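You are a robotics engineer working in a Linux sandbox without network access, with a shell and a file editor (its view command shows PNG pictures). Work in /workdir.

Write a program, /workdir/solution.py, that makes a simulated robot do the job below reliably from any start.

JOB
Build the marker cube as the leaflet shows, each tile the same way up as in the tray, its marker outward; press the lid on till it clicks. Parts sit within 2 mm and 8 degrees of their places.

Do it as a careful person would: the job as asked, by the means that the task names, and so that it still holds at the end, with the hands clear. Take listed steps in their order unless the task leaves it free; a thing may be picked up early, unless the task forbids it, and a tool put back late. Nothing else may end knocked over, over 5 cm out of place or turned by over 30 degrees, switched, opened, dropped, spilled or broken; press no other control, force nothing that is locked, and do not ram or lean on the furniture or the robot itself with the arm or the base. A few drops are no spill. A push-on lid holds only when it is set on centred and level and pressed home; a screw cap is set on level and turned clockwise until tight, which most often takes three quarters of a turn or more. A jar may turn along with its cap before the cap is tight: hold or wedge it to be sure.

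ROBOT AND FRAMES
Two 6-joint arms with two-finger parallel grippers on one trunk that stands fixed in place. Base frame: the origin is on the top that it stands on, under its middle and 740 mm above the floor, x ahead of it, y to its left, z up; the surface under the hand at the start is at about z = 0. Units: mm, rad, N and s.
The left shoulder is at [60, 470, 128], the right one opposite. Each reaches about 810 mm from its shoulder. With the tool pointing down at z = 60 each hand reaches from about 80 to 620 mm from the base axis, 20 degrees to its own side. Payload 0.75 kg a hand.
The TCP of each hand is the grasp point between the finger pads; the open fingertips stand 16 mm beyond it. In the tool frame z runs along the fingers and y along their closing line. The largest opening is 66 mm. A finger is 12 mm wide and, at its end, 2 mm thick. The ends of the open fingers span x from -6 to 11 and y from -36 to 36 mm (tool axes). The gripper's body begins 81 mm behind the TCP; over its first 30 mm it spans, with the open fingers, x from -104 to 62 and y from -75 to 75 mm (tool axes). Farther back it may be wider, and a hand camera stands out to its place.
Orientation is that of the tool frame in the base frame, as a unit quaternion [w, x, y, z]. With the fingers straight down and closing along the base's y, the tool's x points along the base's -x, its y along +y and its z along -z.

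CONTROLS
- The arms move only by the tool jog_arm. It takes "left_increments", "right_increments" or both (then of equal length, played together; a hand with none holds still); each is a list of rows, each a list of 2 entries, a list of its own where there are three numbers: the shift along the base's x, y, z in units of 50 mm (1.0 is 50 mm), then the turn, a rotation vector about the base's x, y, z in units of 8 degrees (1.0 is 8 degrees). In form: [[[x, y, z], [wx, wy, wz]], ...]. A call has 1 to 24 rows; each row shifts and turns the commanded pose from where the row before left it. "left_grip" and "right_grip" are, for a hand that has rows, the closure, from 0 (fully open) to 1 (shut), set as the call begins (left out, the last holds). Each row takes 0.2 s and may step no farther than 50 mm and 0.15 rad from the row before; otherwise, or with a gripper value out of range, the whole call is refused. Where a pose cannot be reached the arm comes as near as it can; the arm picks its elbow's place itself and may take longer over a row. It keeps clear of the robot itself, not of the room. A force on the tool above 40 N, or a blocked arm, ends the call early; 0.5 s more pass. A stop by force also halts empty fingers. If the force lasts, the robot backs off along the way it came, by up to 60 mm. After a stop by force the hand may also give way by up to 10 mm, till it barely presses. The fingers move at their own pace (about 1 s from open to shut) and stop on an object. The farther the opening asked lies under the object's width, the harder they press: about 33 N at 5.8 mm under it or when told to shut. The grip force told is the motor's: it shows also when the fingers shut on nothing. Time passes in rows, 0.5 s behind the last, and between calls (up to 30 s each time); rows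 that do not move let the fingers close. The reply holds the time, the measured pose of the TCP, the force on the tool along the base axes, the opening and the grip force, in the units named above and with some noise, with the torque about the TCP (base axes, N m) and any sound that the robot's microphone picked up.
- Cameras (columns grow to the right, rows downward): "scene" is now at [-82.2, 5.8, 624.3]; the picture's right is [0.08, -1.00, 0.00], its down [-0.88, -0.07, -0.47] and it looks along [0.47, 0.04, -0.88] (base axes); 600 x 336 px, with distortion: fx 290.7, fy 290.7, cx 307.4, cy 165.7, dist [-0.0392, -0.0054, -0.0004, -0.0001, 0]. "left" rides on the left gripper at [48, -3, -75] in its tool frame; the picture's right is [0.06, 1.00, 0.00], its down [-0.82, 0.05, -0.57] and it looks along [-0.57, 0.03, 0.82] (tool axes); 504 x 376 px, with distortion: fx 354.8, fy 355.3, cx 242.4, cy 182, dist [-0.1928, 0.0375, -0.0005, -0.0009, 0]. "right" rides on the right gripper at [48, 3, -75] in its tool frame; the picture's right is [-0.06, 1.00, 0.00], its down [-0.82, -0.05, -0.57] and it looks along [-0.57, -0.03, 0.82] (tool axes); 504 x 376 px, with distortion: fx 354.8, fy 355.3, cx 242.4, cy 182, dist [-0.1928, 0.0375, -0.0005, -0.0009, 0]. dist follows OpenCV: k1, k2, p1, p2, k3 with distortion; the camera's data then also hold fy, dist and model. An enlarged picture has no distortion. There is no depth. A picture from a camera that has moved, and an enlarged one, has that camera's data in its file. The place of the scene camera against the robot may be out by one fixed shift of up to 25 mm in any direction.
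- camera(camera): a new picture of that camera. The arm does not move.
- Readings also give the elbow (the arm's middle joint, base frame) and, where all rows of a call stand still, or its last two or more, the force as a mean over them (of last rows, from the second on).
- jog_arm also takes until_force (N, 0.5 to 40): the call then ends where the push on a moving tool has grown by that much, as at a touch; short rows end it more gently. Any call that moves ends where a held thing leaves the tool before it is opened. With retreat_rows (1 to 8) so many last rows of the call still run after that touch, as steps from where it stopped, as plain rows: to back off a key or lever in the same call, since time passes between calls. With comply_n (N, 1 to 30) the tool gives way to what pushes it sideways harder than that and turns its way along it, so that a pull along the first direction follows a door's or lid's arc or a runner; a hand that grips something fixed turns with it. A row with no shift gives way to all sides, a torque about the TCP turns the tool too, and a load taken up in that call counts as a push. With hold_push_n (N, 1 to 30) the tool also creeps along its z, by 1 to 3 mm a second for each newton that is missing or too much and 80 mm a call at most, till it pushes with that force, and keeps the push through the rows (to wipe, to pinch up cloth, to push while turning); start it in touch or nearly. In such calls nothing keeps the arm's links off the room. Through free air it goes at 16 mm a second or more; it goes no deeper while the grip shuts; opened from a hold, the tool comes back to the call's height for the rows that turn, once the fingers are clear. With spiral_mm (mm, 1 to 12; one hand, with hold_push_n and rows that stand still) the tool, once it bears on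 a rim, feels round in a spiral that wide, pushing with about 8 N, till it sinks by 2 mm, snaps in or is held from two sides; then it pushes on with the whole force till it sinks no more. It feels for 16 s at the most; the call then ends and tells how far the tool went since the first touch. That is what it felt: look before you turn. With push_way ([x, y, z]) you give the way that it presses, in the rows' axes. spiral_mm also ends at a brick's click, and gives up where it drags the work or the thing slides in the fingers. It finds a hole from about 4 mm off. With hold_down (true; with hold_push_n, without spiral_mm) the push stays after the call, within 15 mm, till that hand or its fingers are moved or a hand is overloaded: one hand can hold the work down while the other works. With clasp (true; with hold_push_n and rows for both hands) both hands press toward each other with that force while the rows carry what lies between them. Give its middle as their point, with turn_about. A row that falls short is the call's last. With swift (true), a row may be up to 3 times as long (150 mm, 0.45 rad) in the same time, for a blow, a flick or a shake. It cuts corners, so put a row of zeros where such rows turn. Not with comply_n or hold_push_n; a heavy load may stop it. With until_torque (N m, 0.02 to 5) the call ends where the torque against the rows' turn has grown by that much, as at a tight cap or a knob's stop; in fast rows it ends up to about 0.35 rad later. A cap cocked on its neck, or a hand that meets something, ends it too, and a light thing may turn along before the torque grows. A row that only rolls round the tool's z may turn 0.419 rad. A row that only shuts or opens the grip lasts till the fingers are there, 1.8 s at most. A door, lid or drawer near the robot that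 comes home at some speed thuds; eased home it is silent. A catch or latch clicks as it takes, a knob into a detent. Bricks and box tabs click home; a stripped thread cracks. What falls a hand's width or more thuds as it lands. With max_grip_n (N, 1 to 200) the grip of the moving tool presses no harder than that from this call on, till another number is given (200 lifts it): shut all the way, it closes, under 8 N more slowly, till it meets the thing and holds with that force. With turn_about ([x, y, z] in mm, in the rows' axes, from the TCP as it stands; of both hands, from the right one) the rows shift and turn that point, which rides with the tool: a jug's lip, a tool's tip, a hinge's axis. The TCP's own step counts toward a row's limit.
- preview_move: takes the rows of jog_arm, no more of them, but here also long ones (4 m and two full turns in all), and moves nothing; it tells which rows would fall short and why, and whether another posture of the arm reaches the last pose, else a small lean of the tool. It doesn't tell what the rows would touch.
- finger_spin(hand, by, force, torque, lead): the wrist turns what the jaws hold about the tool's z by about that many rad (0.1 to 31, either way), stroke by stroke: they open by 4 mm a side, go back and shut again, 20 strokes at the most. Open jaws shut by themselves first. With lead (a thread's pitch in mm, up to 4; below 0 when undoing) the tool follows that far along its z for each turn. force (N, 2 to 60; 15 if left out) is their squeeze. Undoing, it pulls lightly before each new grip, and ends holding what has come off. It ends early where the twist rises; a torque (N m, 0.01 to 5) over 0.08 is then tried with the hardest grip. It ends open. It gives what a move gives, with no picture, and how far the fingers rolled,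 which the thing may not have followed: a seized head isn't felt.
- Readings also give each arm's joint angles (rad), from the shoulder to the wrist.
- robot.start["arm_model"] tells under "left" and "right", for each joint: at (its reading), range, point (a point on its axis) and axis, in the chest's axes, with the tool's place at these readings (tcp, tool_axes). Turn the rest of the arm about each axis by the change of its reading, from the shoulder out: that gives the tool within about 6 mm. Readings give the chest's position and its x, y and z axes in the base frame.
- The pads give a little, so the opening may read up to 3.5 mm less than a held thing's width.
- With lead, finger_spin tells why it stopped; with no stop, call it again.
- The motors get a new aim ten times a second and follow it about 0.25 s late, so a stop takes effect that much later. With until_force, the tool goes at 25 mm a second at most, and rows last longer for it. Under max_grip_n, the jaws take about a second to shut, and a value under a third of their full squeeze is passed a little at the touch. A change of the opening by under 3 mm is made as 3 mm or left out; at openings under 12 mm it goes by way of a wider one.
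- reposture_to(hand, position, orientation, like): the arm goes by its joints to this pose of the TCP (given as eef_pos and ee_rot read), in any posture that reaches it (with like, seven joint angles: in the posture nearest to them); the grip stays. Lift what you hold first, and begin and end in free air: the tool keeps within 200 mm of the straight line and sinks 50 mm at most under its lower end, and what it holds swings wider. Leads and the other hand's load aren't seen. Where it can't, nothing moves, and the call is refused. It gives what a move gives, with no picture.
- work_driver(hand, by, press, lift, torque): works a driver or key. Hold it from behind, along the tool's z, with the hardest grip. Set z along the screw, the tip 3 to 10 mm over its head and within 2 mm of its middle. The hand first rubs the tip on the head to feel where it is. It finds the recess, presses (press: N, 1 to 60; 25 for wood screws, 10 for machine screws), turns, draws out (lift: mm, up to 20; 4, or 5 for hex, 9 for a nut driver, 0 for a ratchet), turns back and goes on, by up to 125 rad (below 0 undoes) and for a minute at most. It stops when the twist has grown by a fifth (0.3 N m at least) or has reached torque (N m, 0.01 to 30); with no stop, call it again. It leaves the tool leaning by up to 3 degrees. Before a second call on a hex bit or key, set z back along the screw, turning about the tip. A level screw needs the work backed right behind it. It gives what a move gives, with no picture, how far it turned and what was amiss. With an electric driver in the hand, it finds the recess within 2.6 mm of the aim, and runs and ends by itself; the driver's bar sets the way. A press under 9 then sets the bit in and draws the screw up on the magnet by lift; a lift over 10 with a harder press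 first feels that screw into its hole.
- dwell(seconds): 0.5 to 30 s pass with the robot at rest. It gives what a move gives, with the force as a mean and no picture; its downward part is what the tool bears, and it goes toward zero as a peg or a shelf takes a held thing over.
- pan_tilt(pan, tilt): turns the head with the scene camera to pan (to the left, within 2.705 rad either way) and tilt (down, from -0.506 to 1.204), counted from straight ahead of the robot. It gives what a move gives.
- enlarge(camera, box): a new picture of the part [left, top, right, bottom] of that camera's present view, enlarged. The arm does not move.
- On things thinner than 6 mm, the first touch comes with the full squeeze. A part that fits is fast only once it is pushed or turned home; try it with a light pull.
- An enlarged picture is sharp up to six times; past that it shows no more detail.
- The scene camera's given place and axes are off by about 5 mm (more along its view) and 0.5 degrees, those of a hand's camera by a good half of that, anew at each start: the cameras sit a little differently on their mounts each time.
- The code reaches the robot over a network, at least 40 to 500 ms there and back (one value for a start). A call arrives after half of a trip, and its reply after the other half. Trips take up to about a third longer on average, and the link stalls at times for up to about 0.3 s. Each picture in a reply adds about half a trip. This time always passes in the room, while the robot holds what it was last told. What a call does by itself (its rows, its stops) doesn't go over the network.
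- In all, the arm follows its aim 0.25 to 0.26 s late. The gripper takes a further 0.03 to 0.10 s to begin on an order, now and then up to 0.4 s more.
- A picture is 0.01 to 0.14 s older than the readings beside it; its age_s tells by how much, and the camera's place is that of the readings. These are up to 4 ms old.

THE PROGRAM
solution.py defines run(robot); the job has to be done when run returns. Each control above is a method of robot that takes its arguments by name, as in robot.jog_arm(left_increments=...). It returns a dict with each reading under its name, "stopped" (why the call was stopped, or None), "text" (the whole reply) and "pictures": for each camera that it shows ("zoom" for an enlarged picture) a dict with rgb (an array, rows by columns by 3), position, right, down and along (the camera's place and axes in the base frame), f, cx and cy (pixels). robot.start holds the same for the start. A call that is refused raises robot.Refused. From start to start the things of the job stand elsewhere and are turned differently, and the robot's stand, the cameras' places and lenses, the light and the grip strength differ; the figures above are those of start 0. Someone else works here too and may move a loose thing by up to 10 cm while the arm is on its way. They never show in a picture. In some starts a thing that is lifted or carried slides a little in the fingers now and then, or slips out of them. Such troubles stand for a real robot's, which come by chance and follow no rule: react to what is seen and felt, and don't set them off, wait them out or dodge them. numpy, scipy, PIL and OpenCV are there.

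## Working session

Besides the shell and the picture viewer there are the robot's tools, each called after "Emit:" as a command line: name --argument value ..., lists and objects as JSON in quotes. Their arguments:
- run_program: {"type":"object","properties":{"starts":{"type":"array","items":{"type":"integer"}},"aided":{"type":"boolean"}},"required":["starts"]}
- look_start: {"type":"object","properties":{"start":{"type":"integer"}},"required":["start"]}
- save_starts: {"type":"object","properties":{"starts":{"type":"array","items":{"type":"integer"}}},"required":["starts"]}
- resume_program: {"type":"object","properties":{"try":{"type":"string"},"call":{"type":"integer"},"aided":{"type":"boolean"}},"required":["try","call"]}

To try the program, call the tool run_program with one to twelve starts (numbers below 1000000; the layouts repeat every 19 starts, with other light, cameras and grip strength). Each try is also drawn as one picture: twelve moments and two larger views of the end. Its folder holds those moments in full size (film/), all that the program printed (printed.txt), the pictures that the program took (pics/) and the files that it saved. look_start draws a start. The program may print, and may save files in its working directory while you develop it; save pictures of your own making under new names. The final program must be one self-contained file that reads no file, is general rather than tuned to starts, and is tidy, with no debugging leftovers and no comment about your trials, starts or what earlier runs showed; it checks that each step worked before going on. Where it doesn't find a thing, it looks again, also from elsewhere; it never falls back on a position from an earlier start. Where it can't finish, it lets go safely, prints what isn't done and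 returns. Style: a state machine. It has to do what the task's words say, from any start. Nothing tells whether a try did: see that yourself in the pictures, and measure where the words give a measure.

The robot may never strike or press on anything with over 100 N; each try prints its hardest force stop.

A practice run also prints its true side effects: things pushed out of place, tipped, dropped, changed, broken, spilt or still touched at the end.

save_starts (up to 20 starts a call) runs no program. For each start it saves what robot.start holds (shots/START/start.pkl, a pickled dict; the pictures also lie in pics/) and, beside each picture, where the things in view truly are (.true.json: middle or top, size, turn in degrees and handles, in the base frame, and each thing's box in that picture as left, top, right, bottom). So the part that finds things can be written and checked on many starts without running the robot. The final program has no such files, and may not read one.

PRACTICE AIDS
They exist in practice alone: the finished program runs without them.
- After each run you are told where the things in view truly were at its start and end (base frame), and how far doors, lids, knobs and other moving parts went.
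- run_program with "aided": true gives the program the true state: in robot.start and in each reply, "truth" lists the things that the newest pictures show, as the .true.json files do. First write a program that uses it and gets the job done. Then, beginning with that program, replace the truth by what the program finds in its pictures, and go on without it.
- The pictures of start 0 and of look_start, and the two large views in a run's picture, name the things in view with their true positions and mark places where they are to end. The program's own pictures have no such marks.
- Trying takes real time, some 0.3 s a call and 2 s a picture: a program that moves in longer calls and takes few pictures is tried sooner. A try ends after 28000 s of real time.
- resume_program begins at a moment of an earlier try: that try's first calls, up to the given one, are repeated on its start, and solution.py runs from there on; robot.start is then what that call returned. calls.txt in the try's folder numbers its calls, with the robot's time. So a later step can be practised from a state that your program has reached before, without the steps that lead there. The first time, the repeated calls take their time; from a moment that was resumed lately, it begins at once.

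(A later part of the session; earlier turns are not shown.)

```bash
cd /workdir; ls; ls dev | head -100; wc -l src/*.py; cat dev/mk.sh
```

```text
dev
pics
runs
shots
solution.py
src
start0
a.png
an1.py
an2.py
an3.py
an4.py
an5.py
an6.py
an7.py
an8.py
an9.py
b.png
brief.py
common.py
db.npy
db.py
drop.py
dt.py
dv.py
e.py
e1.py
e2.py
e3.py
e4.py
e5.py
e6.py
e7.py
e8.py
ed.py
ed1.py
ed2.py
ed3.py
ed4.py
explib.py
jq.py
kin.py
m0.png
m18.png
m9.png
mk.sh
mont.py
ob.py
ov.py
p1.py
plot.py
pr.py
replay.py
rj.py
rs.py
slides.py
src_019
src_022
src_024
stop.py
sub.py
t1.py
t2.py
t20.py
t21.py
t22.py
t23.py
t24.py
t25.py
t26.py
t27.py
t28.py
t29.py
t3.py
t30.py
t31.py
t32.py
t33.py
t34.py
t35.py
t36.py
t37.py
t38.py
t4.py
t5.py
t6.py
t7.py
t8.py
t9.py
trace.py
vis0.py
   14 src/00_head.py
   71 src/10_geom.py
  211 src/20_shapes.py
  234 src/25_vision.py
  390 src/30_arm.py
  357 src/35_parts.py
  536 src/40_job.py
 1813 total
#!/bin/bash
cd /workdir; cat src/*.py dev/trace.py ${1:+dev/$1.py} > solution.py; python -c "import solution"
```

```bash
cd /workdir; cat src/00_head.py src/10_geom.py src/20_shapes.py
```

```text
"""Builds the marker cube: three rings onto the pin, four tiles into the frame, the lid on top.

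Lengths are in mm and poses are 4x4 matrices in the base frame, as the arm's motors read it.
The motors misjudge where a hand truly is, so every grasp and every fit is aimed with that hand's
own camera, which sees the fingers, the held part and the frame in one picture.
"""
import enum
import functools
import itertools

import cv2
import numpy as np
from scipy.spatial import ConvexHull
from scipy.spatial.transform import Rotation


# ---------------------------------------------------------------------------------------------
# Poses
# ---------------------------------------------------------------------------------------------

def pose(R=None, p=(0, 0, 0)):
    T = np.eye(4)
    T[:3, 3] = p
    if R is not None:
        T[:3, :3] = R
    return T


def shift(x=0, y=0, z=0):
    return pose(None, (x, y, z))


def rotation(vector):
    return cv2.Rodrigues(np.array(vector, float))[0]


def rotation_vector(R):
    return Rotation.from_matrix(R[:3, :3]).as_rotvec()


def turn(axis, degrees):
    return pose(rotation(np.radians(degrees) * np.eye(3)["xyz".index(axis)]))


def about(point, T):
    """The motion T, carried out about a point instead of the origin."""
    return shift(*point) @ T @ shift(*-np.asarray(point, float))


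def inverse(T):
    return pose(T[:3, :3].T, -T[:3, :3].T @ T[:3, 3])


def apply(T, points):
    return np.asarray(points, float) @ T[:3, :3].T + T[:3, 3]


def unit(v):
    return v / np.maximum(np.linalg.norm(v, axis=-1, keepdims=True), 1e-9)


def nearest_rotation(columns):
    u, _, v = np.linalg.svd(np.array(columns, float).T)
    return u @ v


def angle_between(a, b):
    return np.degrees(np.arccos(np.clip(unit(np.asarray(a, float)) @ unit(np.asarray(b, float)), -1, 1)))


def turn_between(start, end):
    return np.degrees(np.linalg.norm(rotation_vector(end @ inverse(start))))


def swing(a, b):
    """The smallest rotation that takes direction a to direction b."""
    return pose(rotation(unit(np.cross(a, b)) * np.radians(angle_between(a, b))))


def yaw_of(T):
    return np.degrees(np.arctan2(T[1, 0], T[0, 0]))


UP = np.array([0.0, 0.0, 1.0])
DOWN = pose(np.diag([-1.0, 1.0, -1.0]))


# ---------------------------------------------------------------------------------------------
# Shapes. Each gives the edges that can be seen from an eye, and convex solids that hide others.
# An edge sample is a row: point, tangent, outward direction, colour step (zeros if unknown).
# ---------------------------------------------------------------------------------------------

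BRIGHT = np.ones(3) / np.sqrt(3)
NO_STEP = np.zeros(3)


def box_corners(low, high):
    return np.array(list(itertools.product(*zip(low, high))), float)


def solid(corners):
    return np.unique(ConvexHull(corners).equations.round(5), axis=0)


def hidden(points, eye, solids, margin):
    """Which points lie in or behind one of the solids, grown by the margin."""
    result = np.zeros(len(points), bool)
    for planes in solids:
        height = points @ planes[:, :3].T + planes[:, 3] - margin
        rate = (eye - points) @ planes[:, :3].T
        crossing = -height / np.where(abs(rate) < 1e-9, 1e-9, rate)
        enter = np.where(rate <= -1e-9, crossing, 0).max(axis=1)
        leave = np.where(rate > -1e-9, crossing, 1).min(axis=1)
        result |= np.maximum(enter, 0) < np.minimum(leave, 1)
    return result


def samples(points, tangent, outward=NO_STEP, step=NO_STEP):
    return np.hstack([np.broadcast_to(part, np.shape(points)) for part in (points, tangent, outward, step)])


def segment(a, b, spacing, outward=NO_STEP, step=NO_STEP):
    a, b = np.array(a, float), np.array(b, float)
    count = max(1, round(np.linalg.norm(b - a) / spacing))
    return samples(a + ((np.arange(count) + 0.5) / count)[:, None] * (b - a), unit(b - a), outward, step)


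def moved(rows, T):
    return np.hstack([apply(T, rows[:, :3]), rows[:, 3:6] @ T[:3, :3].T, rows[:, 6:9] @ T[:3, :3].T, rows[:, 9:]])


def rounded_edges(rows, radius, colour_key, eye):
    """Edges between two faces, whose normals stand in a row's last six columns."""
    first, second = rows[:, 6:9], rows[:, 9:]
    core = rows[:, :3] - radius * (first + second)
    a, b = (((eye - core) * normal).sum(axis=1, keepdims=True) for normal in (first, second))
    outward = unit(abs(b) * first + abs(a) * second)
    outline = samples(core + radius * outward, rows[:, 3:6], outward, colour_key)[(a * b < 0)[:, 0]]
    crease = samples(core + radius * unit(first + second), rows[:, 3:6])[((a > 0) & (b > 0))[:, 0]]
    return outline, crease


class Ring:
    """A ring with its origin at the middle of its underside."""
    RADIUS, BORE = 13.0, 3.4

    def __init__(self, height, colour_key):
        self.height, self.key = height, unit(np.array(colour_key, float))
        self.centre = np.array([0, 0, height / 2])
        angles = np.arange(48) * np.pi / 24
        radial = np.c_[np.cos(angles), np.sin(angles), np.zeros(48)]
        tangent = np.cross(UP, radial)
        self.rims = np.vstack([samples(radial * self.RADIUS + z * UP, tangent, radial, side * UP)
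                               for z, side in ((0, -1), (height, 1))])
        self.bores = [samples(radial[::3] * self.BORE + z * UP, tangent[::3]) for z in (0.7, height - 0.7)]
        self.corners = self.rims[::2, :3]
        self.solids = [solid(self.corners)]

    def edges(self, eye):
        rows = list(rounded_edges(self.rims, 0.4, self.key, eye))
        facing = unit(eye - self.centre)[2]
        if abs(facing) > 0.35:
            rows.append(self.bores[int(facing > 0)])
        distance = np.hypot(*eye[:2])
        if distance > 2 * self.RADIUS:
            for sign in (-1, 1):
                angle = np.arctan2(eye[1], eye[0]) + sign * np.arccos(self.RADIUS / distance)
                radial = np.array([np.cos(angle), np.sin(angle), 0])
                foot = radial * self.RADIUS
                rows.append(segment(foot + UP, foot + (self.height - 1) * UP, 2, radial, self.key))
        return np.vstack(rows)


class Plate:
    """A rounded slab with a marker of 9 by 9 cells; face is the marker's pose (x right, y up, z out)."""

    def __init__(self, low, high, rounding, colour_key, face, cell, border):
        self.rounding, self.key = rounding, unit(np.array(colour_key, float))
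        self.face, self.cell = face, cell
        self.corners = box_corners(low, high)
        self.centre = self.corners.mean(axis=0)
        self.solids = [solid(self.corners)]
        rims = []
        for a, b in itertools.combinations(self.corners, 2):
            if np.count_nonzero(a != b) == 1:
                normals = [np.sign(a - self.centre) * axis for axis in np.eye(3)[a == b]]
                rims.append(segment(a + unit(b - a) * rounding, b - unit(b - a) * rounding, 1.6, *normals))
        self.rims = np.vstack(rims)
        self.marker = np.vstack([
            moved(segment((-half + 1, half, 0), (half - 1, half, 0), 2.0, (0, 1, 0), step), face @ turn("z", angle))
            for half, step in ((3.5 * cell + border, BRIGHT), (3.5 * cell, -BRIGHT)) for angle in (0, 90, 180, 270)])

    def faces(self, eye):
        return unit(apply(inverse(self.face), eye))[2] > 0.12

    def edges(self, eye):
        outline = rounded_edges(self.rims, self.rounding, self.key, eye)[0]
        return np.vstack([outline, self.marker]) if self.faces(eye) else outline

    def cells(self):
        """The middles of the marker's cells, row by row from the top."""
        row, column = np.divmod(np.arange(81), 9)
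        return apply(self.face, np.c_[column - 4, 4 - row, np.zeros(81)] * self.cell)


class Frame:
    """The cube's frame: a base, a pin and four slotted posts. Its origin is the middle of its foot."""
    HALF, HEIGHT, BASE, PIN_TOP, SLOT = 28.0, 50.0, 6.0, 41.5, 24.2

    def __init__(self):
        half, top, lip, root, inner, outer = self.HALF, self.HEIGHT, 17.1, 20.15, 21.65, 26.35
        section = [(half, half), (lip, half), (lip, outer), (root, outer), (root, inner), (lip, inner),
                   (lip, lip), (inner, lip), (inner, root), (outer, root), (outer, lip), (half, lip)]
        quarter = np.vstack(
            [segment((*section[i - 1], top), (*section[i], top), 1.6) for i in range(12)]
            + [segment((*section[i], self.BASE + 2), (*section[i], top - 2), 5) for i in (0, 1, 2, 5, 6, 7, 10, 11)]
            + [segment((-x, half, z), (x, half, z), 3) for x, z in ((26, 0.7), (16, self.BASE))])
        blocks = [((root, root), (half, half)), ((lip, outer), (half, half)),
                  ((outer, lip), (half, half)), ((lip, lip), (inner, inner))]
        turns = [turn("z", 90 * k) for k in range(4)]
        self.rows = np.vstack([moved(quarter, T) for T in turns])
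        self.solids = [solid(apply(T, box_corners((*low, 0), (*high, top)))) for T in turns for low, high in blocks]
        self.solids += [solid(box_corners((-half, -half, 0), (half, half, self.BASE))),
                        solid(box_corners((-3, -3, 0), (3, 3, self.PIN_TOP)))]
        self.corners = box_corners((-half, -half, 0), (half, half, top))
        self.centre = self.corners.mean(axis=0)

    def edges(self, eye):
        return self.rows[~hidden(self.rows[:, :3], eye, self.solids, -0.03)]


class Cube:
    """The frame with the parts that are in it so far, given as (shape, place) pairs."""

    def __init__(self, frame, contents):
        self.frame, self.contents = frame, contents
        self.corners, self.centre = frame.corners, frame.centre
        self.filling = [solid(apply(place, shape.corners)) for shape, place in contents]
        self.solids = frame.solids + self.filling

    def edges(self, eye):
        """The parts have some play, so their edges are sampled more thinly than the frame's."""
        rows = self.frame.edges(eye)
        rows = rows[~hidden(rows[:, :3], eye, self.filling, 0.1)]
        for (shape, place), own in zip(self.contents, self.filling):
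            more = moved(shape.edges(apply(inverse(place), eye))[::2], place)
            others = [planes for planes in self.solids if planes is not own]
            rows = np.vstack([rows, more[~hidden(more[:, :3], eye, others, 0.7)]])
        return rows


class Fingers:
    """Both fingers at some opening, in the tool frame."""
    TIP = np.array([3.55, 0.0, 16.4])    # midway between the ends of the fingers

    def __init__(self, opening):
        self.centre = self.TIP
        near, far, outer = (8.63, -0.07, 16.4), (-1.5, -0.07, 16.4), (8.63, 1.0, 16.4)
        lines = [(near, far, 1.2, (0, -1, 0)), (far, (-14.1, 3.39, -18.6), 2.0, (0, -1, 0)),
                 (outer, (14.86, 13.25, -13.6), 2.0, (1, 0, 0))]
        blade = np.array([near, far, outer, (-1.5, 1.0, 16.4), *box_corners((-23.5, 6, -45), (21.5, 26, -45))])
        knuckle = box_corners((-24, 1, -66), (24, 75, -36))
        rows, self.solids = [], []
        for side in (-1, 1):
            T = shift(y=side * opening / 2) @ pose(np.diag([1, side, 1]))
            rows += [moved(segment(*line, -BRIGHT)[1:], T) for line in lines]
            self.solids += [solid(apply(T, blade)), solid(apply(T, knuckle))]
        self.rows = np.vstack(rows)

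    def edges(self, eye):
        return self.rows


class Block:
    """A convex thing that is only in the way."""

    def __init__(self, corners):
        self.corners, self.solids = corners, [solid(corners)]


@functools.cache
def gripper_skin(opening):
    """Points on the fingers and on the gripper's body, in the tool frame."""
    tip = np.array(list(itertools.product((-1.5, 3.5, 8.6), (0, 1.5), [16.4])))
    root = np.array(list(itertools.product((-23.5, -1, 21.5), (6, 26), [-45])))
    blade = np.vstack(np.linspace(tip, root, 11)) + [0, opening / 2, 0]
    rail = itertools.product((-30, 0, 30), np.linspace(-75, 75, 11), (-62, -111))
    bracket = itertools.product(np.linspace(-104, 62, 12), (-30, 0, 30), (-81, -111))
    camera = itertools.product((35, 50, 66), (-22, 0, 22), [-68])
    return np.vstack([blade, blade * [1, -1, 1], *rail, *bracket, *camera])


def clearance(points, obstacles):
    """How far the points stay outside the obstacles, which are (shape, pose) pairs."""
    return min((apply(inverse(T), points) @ planes[:, :3].T + planes[:, 3]).max(axis=1).min()
               for shape, T in obstacles for planes in shape.solids)
```

```bash
cd /workdir; cat src/25_vision.py
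```

```text
# ---------------------------------------------------------------------------------------------
# Pictures
# ---------------------------------------------------------------------------------------------

class View:
    """One picture with its camera. Blockers are (shape, pose) pairs that hide parts of it."""

    def __init__(self, picture, camera=None, blockers=()):
        self.rgb = picture["rgb"]
        self.size = np.array(self.rgb.shape[1::-1])
        axes = nearest_rotation([picture["right"], picture["down"], picture["along"]])
        self.pose = pose(axes, picture["position"]) if camera is None else camera
        self.eye = self.pose[:3, 3]
        self.focal = np.array([picture["f"], picture.get("fy", picture["f"])], float)
        self.middle = np.array([picture["cx"], picture["cy"]], float)
        self.distortion = np.array(picture.get("dist", np.zeros(5)), float)
        self.blockers = list(blockers)
        self.gradients = {}

    def project(self, points):
        local = (np.asarray(points, float) - self.eye) @ self.pose[:3, :3]
        x, y = np.moveaxis(local[..., :2] / np.maximum(local[..., 2:], 1e-3), -1, 0)
        k1, k2, p1, p2, _ = self.distortion
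        r2 = np.minimum(x * x + y * y, 2.0)
        gain = 1 + k1 * r2 + k2 * r2 * r2
        return np.stack([x * gain + 2 * p1 * x * y + p2 * (r2 + 2 * x * x),
                         y * gain + p1 * (r2 + 2 * y * y) + 2 * p2 * x * y], -1) * self.focal + self.middle

    def ray(self, pixel):
        pixels = (np.asarray(pixel, float).reshape(-1, 1, 2) - self.middle) / self.focal
        xy = cv2.undistortPointsIter(pixels, np.eye(3), self.distortion, None, None, (3, 20, 1e-8))[:, 0]
        return unit(np.c_[xy, np.ones(len(xy))] @ self.pose[:3, :3].T).reshape(*np.shape(pixel)[:-1], 3)

    def at_height(self, pixel, z):
        ray = self.ray(pixel)
        return self.eye + ray * (z - self.eye[2]) / np.minimum(ray[..., 2:], -1e-3)

    def scale(self, point):
        """Pixels to the millimetre at a point."""
        return self.focal[0] / np.linalg.norm(point - self.eye)

    def sees(self, points, blockers=(), margin=0.7):
        pixels = self.project(points)
        clear = ((pixels > 2) & (pixels < self.size - 3)).all(axis=1)
        for shape, T in self.blockers + list(blockers):
            clear &= ~hidden(apply(inverse(T), points), apply(inverse(T), self.eye), shape.solids, margin)
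        return clear

    def colours(self, points):
        pixels = self.project(points).astype(np.float32)[None]
        return cv2.remap(self.rgb, pixels[..., 0], pixels[..., 1], cv2.INTER_LINEAR)[0]

    def gradient(self, blur):
        if blur not in self.gradients:
            image = cv2.GaussianBlur(self.rgb.astype(np.float32) * (blur * 1.25 / 16), (0, 0), blur)
            self.gradients[blur] = [cv2.Sobel(image, -1, dx, 1 - dx, ksize=1) for dx in (1, 0)]
        return self.gradients[blur]

    def edges(self, shape, T, blockers=()):
        """The shape's edge samples in this picture: rows, pixels and outward normals."""
        rows = shape.edges(apply(inverse(T), self.eye))
        world = moved(rows, T)
        pixels = self.project(world[:, :3])
        along, outward = (self.project(world[:, :3] + 0.1 * world[:, i:i + 3]) - pixels for i in (3, 6))
        normals = unit(along[:, ::-1] * [-1, 1])
        normals[(normals * outward).sum(axis=1) < 0] *= -1
        keep = np.linalg.norm(along, axis=1) > 0.02 * self.scale(T[:3, 3])
        keep &= self.sees(world[:, :3], blockers)
        return rows[keep], pixels[keep], normals[keep]

    def nearest_edges(self, pixels, normals, steps, reach):
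        """How far along each normal the picture has a matching edge, and how strong that is (0 to 1)."""
        offsets = np.arange(-np.ceil(reach), np.ceil(reach) + 0.01, 0.5)
        probe = (pixels[:, None] + offsets[None, :, None] * normals[:, None]).astype(np.float32)
        gx, gy = (cv2.remap(g, probe[..., 0], probe[..., 1], cv2.INTER_CUBIC)
                  for g in self.gradient(1.0 if reach < 7 else 1.5))
        nx, ny = normals[:, 0, None, None], normals[:, 1, None, None]
        across, along = gx * nx + gy * ny, gy * nx - gx * ny
        known = steps.any(axis=1)[:, None]
        strength = np.where(known, -(across * steps[:, None]).sum(axis=2), np.linalg.norm(across, axis=2))
        slant = np.where(known, abs((along * steps[:, None]).sum(axis=2)), np.linalg.norm(along, axis=2))
        middle = strength[:, 1:-1]
        peak = (middle >= strength[:, :-2]) & (middle > strength[:, 2:]) & (middle > np.maximum(0.35, 1.5 * slant[:, 1:-1]))
        score = peak * np.minimum(middle, 2.0) * np.exp(-0.5 * (offsets[1:-1] / (0.6 * reach)) ** 2)
        best, found = score.argmax(axis=1) + 1, score.max(axis=1) > 0
        before, top, after = (strength[np.arange(len(best)), best + i] for i in (-1, 0, 1))
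        offset = offsets[best] + 0.25 * (before - after) / np.minimum(before - 2 * top + after, -1e-9)
        return found * offset, found * np.minimum(top / 2, 1)


def fit(view, shape, guess, spread, reach, blockers=()):
    """Refines a pose on the picture's edges, starting up to reach (mm) off.

    The spread (mm, degrees) says how far the guess may be wrong. Returns the pose and the share of
    the shape's edge samples that lie on an edge of the picture.
    """
    prior = np.diag(1 / np.r_[np.broadcast_to(spread[0], 3), np.radians(np.broadcast_to(spread[1], 3))] ** 2)
    scale = view.scale(apply(guess, shape.centre))
    close = max(1.0, 0.2 * scale)
    T = guess
    for span in np.geomspace(max(reach * scale, 2 * close), 2 * close, 6):
        rows, pixels, normals = view.edges(shape, T, blockers)
        if len(rows) < 15:
            return guess, 0.0
        offsets, strengths = view.nearest_edges(pixels, normals, rows[:, 9:], span)
        targets = pixels + offsets[:, None] * normals
        arms = rows[:, :3] - shape.centre
        for round_ in range(4):
            pixels = view.project(apply(T, rows[:, :3]))
            misses = ((targets - pixels) * normals).sum(axis=1)
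            slope = np.stack([((view.project(apply(T, rows[:, :3] + 1e-3 * axis)) - pixels) * normals).sum(axis=1)
                              for axis in np.eye(3)], axis=1) * 1e3
            jacobian = np.hstack([slope, np.cross(arms, slope)])
            width = max(0.7 * close, 0.6 * span / (1 + round_))
            weights = strengths / (1 + (misses / width) ** 2) ** 2 / width ** 2
            back = about(-shape.centre, inverse(T) @ guess)
            step = np.linalg.solve(jacobian.T @ (jacobian * weights[:, None]) + prior,
                                   jacobian.T @ (weights * misses) + prior @ np.r_[back[:3, 3], rotation_vector(back)])
            T = T @ about(shape.centre, pose(rotation(step[3:]), step[:3]))
    return T, float(((strengths > 0) & (abs(misses) < close)).mean())


def slide(view, T, point, pixels):
    """The pose swung about the camera, so that a point of it moves by so many pixels."""
    at = view.project(apply(T, point))
    return about(view.eye, swing(view.ray(at), view.ray(at + pixels))) @ T


def search(view, shape, guesses, reach, blockers=()):
    """Slides each guess over the picture by up to reach (mm) till it lies best on edges; the best come first."""
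    scale = view.scale(apply(guesses[0], shape.centre))
    shrink = min(1.0, 1.8 / scale)
    reach = int(reach * scale * shrink) + 1
    image = cv2.resize(view.rgb.astype(np.float32), None, fx=shrink, fy=shrink, interpolation=cv2.INTER_AREA)
    gx, gy = (cv2.Sobel(cv2.GaussianBlur(image, (0, 0), 1.0), -1, dx, 1 - dx, ksize=1) for dx in (1, 0))

    @functools.cache
    def response(direction, step):
        c, s = np.cos(direction * np.pi / 12), np.sin(direction * np.pi / 12)
        across, along = gx * c + gy * s, gy * c - gx * s
        if any(step):
            margin = -across @ step - abs(along @ step)
        else:
            margin = np.linalg.norm(across, axis=2) - np.linalg.norm(along, axis=2)
        return np.pad(np.tanh(np.maximum(margin, 0) / 14), reach + 1, constant_values=0.15)

    found = []
    for T in guesses:
        rows, pixels, normals = view.edges(shape, T, blockers)
        directions = np.round(np.arctan2(normals[:, 1], normals[:, 0]) * 12 / np.pi).astype(int)
        directions %= np.where(rows[:, 9:].any(axis=1), 24, 12)
        votes = np.zeros((2 * reach + 1, 2 * reach + 1))
        for (u, v), direction, step in zip(((pixels + 0.5) * shrink).astype(int) + 1, directions, rows[:, 9:]):
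            votes += response(direction, tuple(step))[v:v + 2 * reach + 1, u:u + 2 * reach + 1]
        row, column = np.unravel_index(votes.argmax(), votes.shape)
        slid = slide(view, T, shape.centre, (np.array([column, row]) - reach) / shrink)
        found.append((votes[row, column] / (len(pixels) + 20), shift(*apply(slid, shape.centre) - apply(T, shape.centre)) @ T))
    return [T for _, T in sorted(found, key=lambda item: -item[0])]


def track(view, shape, guess, reach, degrees, blockers=(), axis=UP):
    """Finds a shape within reach (mm) of a guess, turned by some degrees, most likely about the axis.

    Returns its pose and the quality of the fit.
    """
    sight = unit(apply(guess, shape.centre) - view.eye)
    depths = np.arange(-int(min(reach, 15) / 4), int(min(reach, 15) / 4) + 1) * 4
    angles = np.radians(np.arange(-int(degrees / 4), int(degrees / 4) + 1) * 4)
    guesses = [shift(*sight * depth) @ about(apply(guess, shape.centre), pose(rotation(angle * axis))) @ guess
               for depth in depths for angle in angles]
    fits = []
    for T in search(view, shape, guesses, reach, blockers)[:4]:
        T = fit(view, shape, T, (4, min(degrees, 4)), 1.6, blockers)[0]
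        fits.append(fit(view, shape, T, (4, min(degrees, 4)), 0.7, blockers))
        if fits[-1][1] > 0.85:
            break
    return max(fits, key=lambda item: item[1])


class Colour:
    """A range of hues (degrees) with a least saturation."""

    def __init__(self, hue, tolerance, saturation):
        self.hue, self.tolerance, self.saturation = hue, tolerance, saturation

    def matches(self, rgb, strictness=1):
        hsv = cv2.cvtColor(rgb.reshape(1, -1, 3).astype(np.float32) / 255, cv2.COLOR_RGB2HSV).reshape(rgb.shape)
        off = abs((hsv[..., 0] - self.hue + 180) % 360 - 180)
        return (off * strictness < self.tolerance) & (hsv[..., 1] > self.saturation) & (hsv[..., 2] > 0.1)


def patches(mask, least_area):
    """The convex outlines of the connected patches of a mask."""
    mask = cv2.morphologyEx(mask.astype(np.uint8), cv2.MORPH_CLOSE, np.ones((3, 3), np.uint8))
    contours = cv2.findContours(mask, cv2.RETR_EXTERNAL, cv2.CHAIN_APPROX_SIMPLE)[0]
    hulls = [cv2.convexHull(contour).astype(np.float32) for contour in contours]
    return [hull for hull in hulls if cv2.contourArea(hull) > least_area]


def centroid(hull):
    moments = cv2.moments(hull)
    return np.array([moments["m10"], moments["m01"]]) / max(moments["m00"], 1e-6)


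def lay_on_patch(view, corners, T, patch):
    """Moves a pose level over the table till its outline covers a patch; returns it and the overlap."""
    def outline():
        return cv2.convexHull(view.project(apply(T, corners)).astype(np.float32))

    height = apply(T, corners)[:, 2].mean()
    target = view.at_height(centroid(patch), height)
    T = shift(*(target - apply(T, corners).mean(axis=0))) @ T
    T = shift(*(target - view.at_height(centroid(outline()), height))) @ T
    common = cv2.intersectConvexConvex(outline(), patch)[0]
    return T, common / (cv2.contourArea(outline()) + cv2.contourArea(patch) - common)


def read_marker(view, plate, T):
    """The marker's 5 by 5 cells (True where white), or None where the picture shows no marker."""
    cells = plate.cells()
    if not plate.faces(apply(inverse(T), view.eye)):
        return None
    shades = view.colours(apply(T, cells)).min(axis=1).reshape(9, 9).astype(float)
    ring = np.maximum(*abs(np.mgrid[-4:5, -4:5]))
    seen = view.sees(apply(T, cells)).reshape(9, 9)
    if not seen[ring <= 2].all():
        return None
    white, black = np.percentile(shades[(ring == 4) & seen], 60), np.median(shades[(ring == 3) & seen])
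    bright = shades > 0.45 * white + 0.55 * black
    if white < 1.6 * black + 15 or bright[(ring == 3) & seen].mean() > 0.15:
        return None
    return bright[2:7, 2:7]
```

```bash
cd /workdir; cat src/30_arm.py
```

```text
# ---------------------------------------------------------------------------------------------
# Arms
# ---------------------------------------------------------------------------------------------

JOINTS = [0, 1, 3, 4, 5, 6]
FULL_OPENING = 66.0
EASY_STRETCH = 580.0


class Setback(Exception):
    """A step did not work out; the text says how."""


class Link:
    """The line to the robot. It keeps the newest readings and notes a click."""

    def __init__(self, robot):
        self.robot = robot
        self.readings = robot.start
        self.clicked = False

    def call(self, control, **arguments):
        reply = getattr(self.robot, control)(**arguments)
        if "left_eef_pos" in reply:
            self.readings = reply
        self.clicked |= any(sound in str(reply.get("heard")) for sound in ("snap", "click"))
        return reply


class Chain:
    """The kinematics of one arm."""

    def __init__(self, model, chest):
        self.zero = np.array(model["at"])[JOINTS]
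        self.limits = np.array(model["range"])[JOINTS]
        self.points = np.array(model["point"])[JOINTS] + chest
        self.axes = unit(np.array(model["axis"])[JOINTS])
        self.tool = pose(nearest_rotation(model["tool_axes"]), np.array(model["tcp"]) + chest)
        self.wrist = apply(inverse(self.tool), self.points[4])

    def forward(self, q, point=(0, 0, 0)):
        """The tool's pose, and the Jacobian of a point on the tool."""
        R, p = np.eye(3), np.zeros(3)
        axes, pivots = np.empty((6, 3)), np.empty((6, 3))
        for i in range(6):
            axes[i], pivots[i] = R @ self.axes[i], R @ self.points[i] + p
            R = R @ rotation(self.axes[i] * (q[i] - self.zero[i]))
            p = pivots[i] - R @ self.points[i]
        T = pose(R, p) @ self.tool
        return T, np.hstack([np.cross(axes, apply(T, point) - pivots), axes]).T

    def solve(self, goal, seed):
        """The joint angles near the seed that reach the goal, or None."""
        q = np.array(seed, float)
        for _ in range(40):
            T, jacobian = self.forward(q)
            error = np.r_[goal[:3, 3] - T[:3, 3], rotation_vector(goal @ inverse(T))]
            step = np.linalg.lstsq(jacobian, error, rcond=None)[0]
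            q += step * min(1.0, 0.4 / max(abs(step).max(), 1e-9))
            if abs(step).max() < 1e-5:
                return q
        return None

    def posture(self, goal):
        """The elbow-up joint angles for a pose, or None where a joint would pass its limit."""
        offset = goal[:2, 3] - self.points[0, :2]
        start = self.tool[:2, 3] - self.points[0, :2]
        swivel = np.arctan2(start[0] * offset[1] - start[1] * offset[0], start @ offset)
        seed = np.array([self.zero[0] + swivel * self.axes[0, 2], 0.2, 1.7, 0.0, 1.3, 0.0])
        T = self.forward(seed)[0]
        seed[5] = np.sign(self.forward(seed)[1][3:, 5] @ T[:3, 2]) * rotation_vector(
            inverse(T) @ swing(goal[:3, 2], T[:3, 2]) @ goal)[2]
        q = self.solve(goal, seed)
        if q is None:
            return None
        q[5] = (q[5] + np.pi) % (2 * np.pi) - np.pi
        return q if self.slack(q) > 0.03 else None

    def slack(self, q):
        return min((q - self.limits[:, 0]).min(), (self.limits[:, 1] - q).min())

    def has_play(self, T):
        """Whether a pose is reached with room to spare for corrections."""
        q = self.posture(T)
        return q is not None and self.slack(q) > 0.07

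    def stretch(self, T):
        """From the shoulder to the wrist."""
        return apply(T, self.wrist) - self.points[1]

    def leaned(self, T):
        """The pose, leaned about the fingertips as far as is needed to keep the elbow bent."""
        stretch = self.stretch(T)
        excess = max(0, np.linalg.norm(stretch) - EASY_STRETCH) / np.linalg.norm(Fingers.TIP - self.wrist)
        return about(apply(T, Fingers.TIP), pose(rotation(min(excess, 0.5) * unit(np.cross(stretch, UP))))) @ T

    def lead(self, q, heading):
        """How far beyond q the joints are commanded: for their sag, and for their friction the way they head."""
        reach = np.linalg.norm(self.stretch(self.forward(q)[0])[:2])
        sag = np.array([0, -3.2 - 0.042 * reach, -5.5, 0, 0, 0])
        friction = np.array([2.4, 8.9 + 0.023 * reach, 6.7, 2.2, 3.5, 2.3])
        return (sag + friction * heading) / 1000


class Arm:
    """Moves one arm. Its joints stick and sag, so each is commanded somewhat beyond its goal."""

    def __init__(self, link, side):
        self.link, self.side, self.sign = link, side, 1 if side == "left" else -1
        self.chain = Chain(link.readings["arm_model"][side], np.array(link.readings["chest position"]))
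        self.heading = np.zeros(6)
        self.misreading = np.zeros(6)
        self.rebase()

    def read(self, name):
        return self.link.readings[f"{self.side}_{name}"]

    @property
    def read_pose(self):
        w, x, y, z = self.read("ee_rot")
        return pose(Rotation.from_quat([x, y, z, w]).as_matrix(), self.read("eef_pos"))

    @property
    def joints(self):
        """Taken from the tool's pose, which reads more finely than the joints do."""
        coarse = np.array(self.read("joint angles"))[JOINTS]
        fine = self.chain.solve(self.read_pose, coarse)
        return (coarse if fine is None else fine) + self.misreading

    @property
    def tool(self):
        return self.chain.forward(self.joints)[0]

    @property
    def opening(self):
        return self.read("gripper_width")

    @property
    def holding(self):
        return self.read("gripper_force") > 4 and self.opening > 2

    @property
    def trim(self):
        """By how much the joints trail their commands beyond what is usual."""
        return self.command - self.joints - self.chain.lead(self.joints, self.heading)

    @property
    def blocked(self):
        return self.trim[1] > 0.02

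    def rebase(self):
        self.command = self.joints
        self.commanded_pose = self.read_pose

    def align(self, T, truly):
        """Corrects the wrist's readings so that a thing seen at T is turned as it truly is. Returns its new pose."""
        before, jacobian = self.chain.forward(self.joints)
        step = np.linalg.solve(jacobian[3:, 3:], rotation_vector(truly @ inverse(T)))
        self.misreading[3:] += step
        self.command[3:] += step
        self.chain.limits[3:] += step[:, None]
        return self.tool @ inverse(before) @ T

    def rows(self, commands):
        """The jog rows that lead through these joint commands, and the pose they end at."""
        rows, last = [], self.commanded_pose
        for command in commands:
            T = self.chain.forward(command - self.misreading)[0]
            parts = int(max(np.linalg.norm(row_between(last, T), axis=1) / [0.98, 1.06])) + 1
            rows += [row_between(last, T, parts)] * parts
            last = T
        return rows, last

    def send(self, commands, rest=0, **options):
        """Plays joint commands."""
        rows, self.commanded_pose = self.rows(commands)
        self.command = commands[-1].copy()
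        rows += [[[0, 0, 0], [0, 0, 0]]] * rest
        for first in range(0, len(rows), 24):
            reply = self.link.call("jog_arm", **{f"{self.side}_increments": rows[first:first + 24]}, **options)
            if reply["stopped"] or any("out of reach" in key for key in reply):
                self.rebase()
                raise Setback(reply["stopped"] or "a pose was out of reach")

    def line(self, start, goal, pace):
        """Joint angles along a straight, eased move; the wrist turns the way that its limits allow."""
        end = self.chain.posture(goal)
        if end is None:
            return None
        origin, jacobian = self.chain.forward(start)
        spin = sum((end - start)[i] * np.sign(jacobian[5, i]) for i in (0, 5))
        tip = rotation_vector(pose(rotation(-spin * UP)) @ goal @ inverse(origin))
        move = goal[:3, 3] - origin[:3, 3]
        length = max(np.linalg.norm(move) / pace, (abs(spin) + np.linalg.norm(tip)) / 0.135)
        count = int(length) + 1 + 2 * (length > 1.5)
        speeds = np.minimum(np.minimum(np.arange(count), np.arange(count)[::-1]) * 0.35 + 0.3, 1)
        path = [start]
        for t in np.cumsum(speeds) / speeds.sum():
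            R = rotation(t * spin * UP) @ rotation(t * tip) @ origin[:3, :3]
            q = self.chain.solve(pose(R, origin[:3, 3] + t * move), path[-1])
            if q is None or self.chain.slack(q) < min(0.02, self.chain.slack(start) - 0.01):
                return None
            path.append(q)
        return path[1:]

    def legs(self, goals, pace):
        """One line of joint angles for each goal, or None."""
        legs = [[self.joints]]
        for goal in goals:
            legs.append(self.line(legs[-1][-1], goal, pace))
            if legs[-1] is None:
                return None
        return legs[1:]

    def can_travel(self, *goals):
        """Asks the robot whether the arm would stay clear of its body on the way through the goals."""
        legs = self.legs(goals, 60)
        if legs is None:
            return False
        rows, last = [], self.commanded_pose
        for leg in legs:
            for q in leg[::-1][::8][::-1]:
                T = self.chain.forward(q - self.misreading)[0]
                rows.append(row_between(last, T))
                last = T
        return "fall short" not in self.link.call("preview_move", **{f"{self.side}_increments": rows[:24]})["text"]

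    def travel(self, *goals, pace=35.0, onward=False, **options):
        """Goes through the goals in straight lines. Onward, it keeps the trim that the joints have now."""
        legs = self.legs(goals, pace)
        if legs is None:
            raise Setback("a pose was beyond the joints' limits")
        commands, last, trim = [], self.joints, self.trim * onward
        for q in itertools.chain(*legs):
            self.heading = np.where(abs(q - last) > 0.001, np.sign(q - last), self.heading)
            commands.append(q + self.chain.lead(q, self.heading) + trim)
            last = q
        self.send(commands, rest=1, **options)

    def synchronise(self, goal):
        """Makes the commanded pose a known one, by naming it outright."""
        x, y, z, w = Rotation.from_matrix(goal[:3, :3]).as_quat()
        self.link.call("reposture_to", hand=self.side, position=list(goal[:3, 3]), orientation=[w, x, y, z],
                       like=list(self.read("joint angles")))
        self.commanded_pose, self.command = goal, self.chain.solve(goal, self.joints) + self.misreading

    def nudge(self, step, rows=1):
        """Turns some joints by small angles; the others are eased back from the edge of their play."""
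        trim, self.heading = self.trim, np.where(step, np.sign(step), 0.4 * self.heading)
        start = self.joints + self.chain.lead(self.joints, self.heading) + trim
        self.send(np.linspace(start + step / rows, start + step, rows), rest=1)

    def settle(self, goal, point, across=1.0, gap=0.0, degrees=1.5, tries=6):
        """Trims the pose until a stroke of the shoulder alone, by about the gap, takes a point to its goal."""
        tolerance = np.array([across, across, max(1.2, gap - 1.5), *np.radians([degrees, degrees, degrees / 2])])
        for _ in range(tries):
            tool, jacobian = self.chain.forward(self.joints, point)
            shear = np.eye(6)
            shear[:2, 2] = -jacobian[:2, 1] / jacobian[2, 1]
            miss = shear @ np.r_[apply(goal, point) - apply(tool, point), rotation_vector(goal @ inverse(tool))]
            miss = (miss + gap * np.eye(6)[2]) / tolerance
            level, square = np.linalg.norm(miss[3:5]) < 1, abs(miss[5]) < 1
            if np.linalg.norm(miss[:2]) < 1 and abs(miss[2]) < 1 and level and square or self.blocked:
                return
            joints = [0, 1, 2] + [3, 4] * (not level) + [5] * (not square or not level)
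            self.nudge(0.8 * fewest_joints(shear @ jacobian / tolerance[:, None], miss, joints))

    def stroke(self, goal, point):
        """Lowers a point to its goal's height by the shoulder alone, which adds no scatter sideways."""
        tool, jacobian = self.chain.forward(self.joints, point)
        self.nudge(np.eye(6)[1] * (apply(goal, point) - apply(tool, point))[2] / jacobian[2, 1], rows=3)

    def push(self, forces):
        """Presses along the fingers with one force after the other, till there is a click; then backs off."""
        above = shift(z=20) @ self.read_pose
        for force in forces:
            rows = {f"{self.side}_increments": [[[0, 0, 0], [0, 0, 0]]] * 8}
            if self.link.call("jog_arm", **rows, hold_push_n=force)["stopped"] or self.link.clicked:
                break
        self.link.call("jog_arm", **{f"{self.side}_increments": [[[0, 0, 0.3], [0, 0, 0]]] * 3})
        self.synchronise(above)

    def grip(self, opening, **options):
        self.send([self.command], **self.closure(opening), **options)

    def let_go(self):
        self.grip(min(max(self.opening + 11, 20), FULL_OPENING), rest=2)

    def closure(self, opening):
        return {f"{self.side}_grip": float(np.clip(1 - opening / FULL_OPENING, 0, 1))}


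def row_between(start, end, parts=1):
    move, twist = end[:3, 3] - start[:3, 3], rotation_vector(end @ inverse(start))
    return [list(move / parts / 50), list(np.degrees(twist) / parts / 8)]


def fewest_joints(jacobian, error, joints):
    """A joint step that removes a scaled error; every joint that moves adds scatter, so few do."""
    best, best_cost = None, np.inf
    for count in range(1, len(joints) + 1):
        for chosen in map(list, itertools.combinations(joints, count)):
            step = np.zeros(6)
            step[chosen] = np.linalg.lstsq(jacobian[:, chosen], error, rcond=None)[0]
            cost = np.sum((error - jacobian @ step) ** 2) + 0.25 * count
            if cost < best_cost:
                best, best_cost = step, cost
    return best


class Hand(Arm):
    """An arm with its camera."""

    def __init__(self, link, side):
        super().__init__(link, side)
        self.lens = link.readings["pictures"][side]
        self.mount = inverse(self.read_pose) @ View(self.lens).pose
        self.offset = np.zeros(3)    # from where the head sees a thing to where this hand finds it
        self.sighted = False         # whether that offset has been measured where the frame stands now

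    def own(self, T):
        """Where this hand finds a thing that the head sees at T."""
        return shift(*self.offset) @ T

    def shared(self, T):
        """Where the head sees a thing that this hand finds at T."""
        return shift(*-self.offset) @ T

    def calibrate(self, picture):
        """Finds how the camera truly sits on the hand, from where it sees the open fingers."""
        view, fingers = View(picture, self.mount), Fingers(self.opening)
        sight = unit(fingers.centre - view.eye)
        guesses = search(view, fingers, [shift(*sight * depth) for depth in np.arange(-12, 13, 1.5)], 11)
        seen, quality = max((fit(view, fingers, T, (3, 0.1), 1.0) for T in guesses[:5]), key=lambda item: item[1])
        if quality > 0.78:
            self.mount = inverse(seen) @ self.mount
        return quality > 0.78

    def look(self, points=None, blockers=()):
        """A new picture, enlarged round the points if there are any."""
        tool = self.tool
        if points is None:
            picture = self.link.call("camera", camera=self.side)["pictures"][self.side]
        else:
            wide = View(self.lens, tool @ self.mount)
            box = box_round(wide.project(points), wide.size, 22, 0.3)
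            picture = self.link.call("enlarge", camera=self.side, box=box)["pictures"]["zoom"]
        return View(picture, tool @ self.mount, [(Fingers(self.opening), tool), *blockers])

    def table(self, view, things):
        """The pixels of a picture that show the table beside some things."""
        pixels = np.mgrid[:view.size[0]:4, :view.size[1]:4].T
        free = view.sees(view.at_height(pixels.reshape(-1, 2), 0)).reshape(pixels.shape[:2])
        return (cv2.resize(free.astype(np.uint8), view.size) > 0) & uncovered(view, things)


class Head:
    """The scene camera."""

    def __init__(self, link):
        self.link, self.aim, self.wide = link, None, None

    def turn_to(self, pan, tilt):
        if self.aim != (pan, tilt):
            self.link.call("pan_tilt", pan=pan, tilt=tilt)
            self.aim, self.wide = (pan, tilt), View(self.link.call("camera", camera="scene")["pictures"]["scene"])

    def look(self, points):
        box = box_round(self.wide.project(points), self.wide.size, 6, 0.17)
        return View(self.link.call("enlarge", camera="scene", box=box)["pictures"]["zoom"])

    def table(self, view, things):
        """The pixels of a picture that show the table beside some things."""
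        return ~beyond_mat(view) & uncovered(view, things)

    def look_round(self):
        """Pictures of the table to the left, to the right and farther ahead."""
        for pan, x, y in ((0.6, 150, 280), (-0.6, 150, -280), (0, 330, 0)):
            self.turn_to(pan, 1.1)
            yield self, self.look(box_corners((x - 200, y - 220, 0), (x + 200, y + 220, 1)))


def box_round(pixels, size, margin, least):
    """A box of the picture's own shape round some pixels, inside the picture."""
    low, high = pixels.min(axis=0) - margin, pixels.max(axis=0) + margin
    extent = size * np.clip(((high - low) / size).max(), least, 0.95)
    corner = np.clip((low + high - extent) / 2, 0, size - extent)
    return [int(v) for v in (*corner, *(corner + extent))]
```

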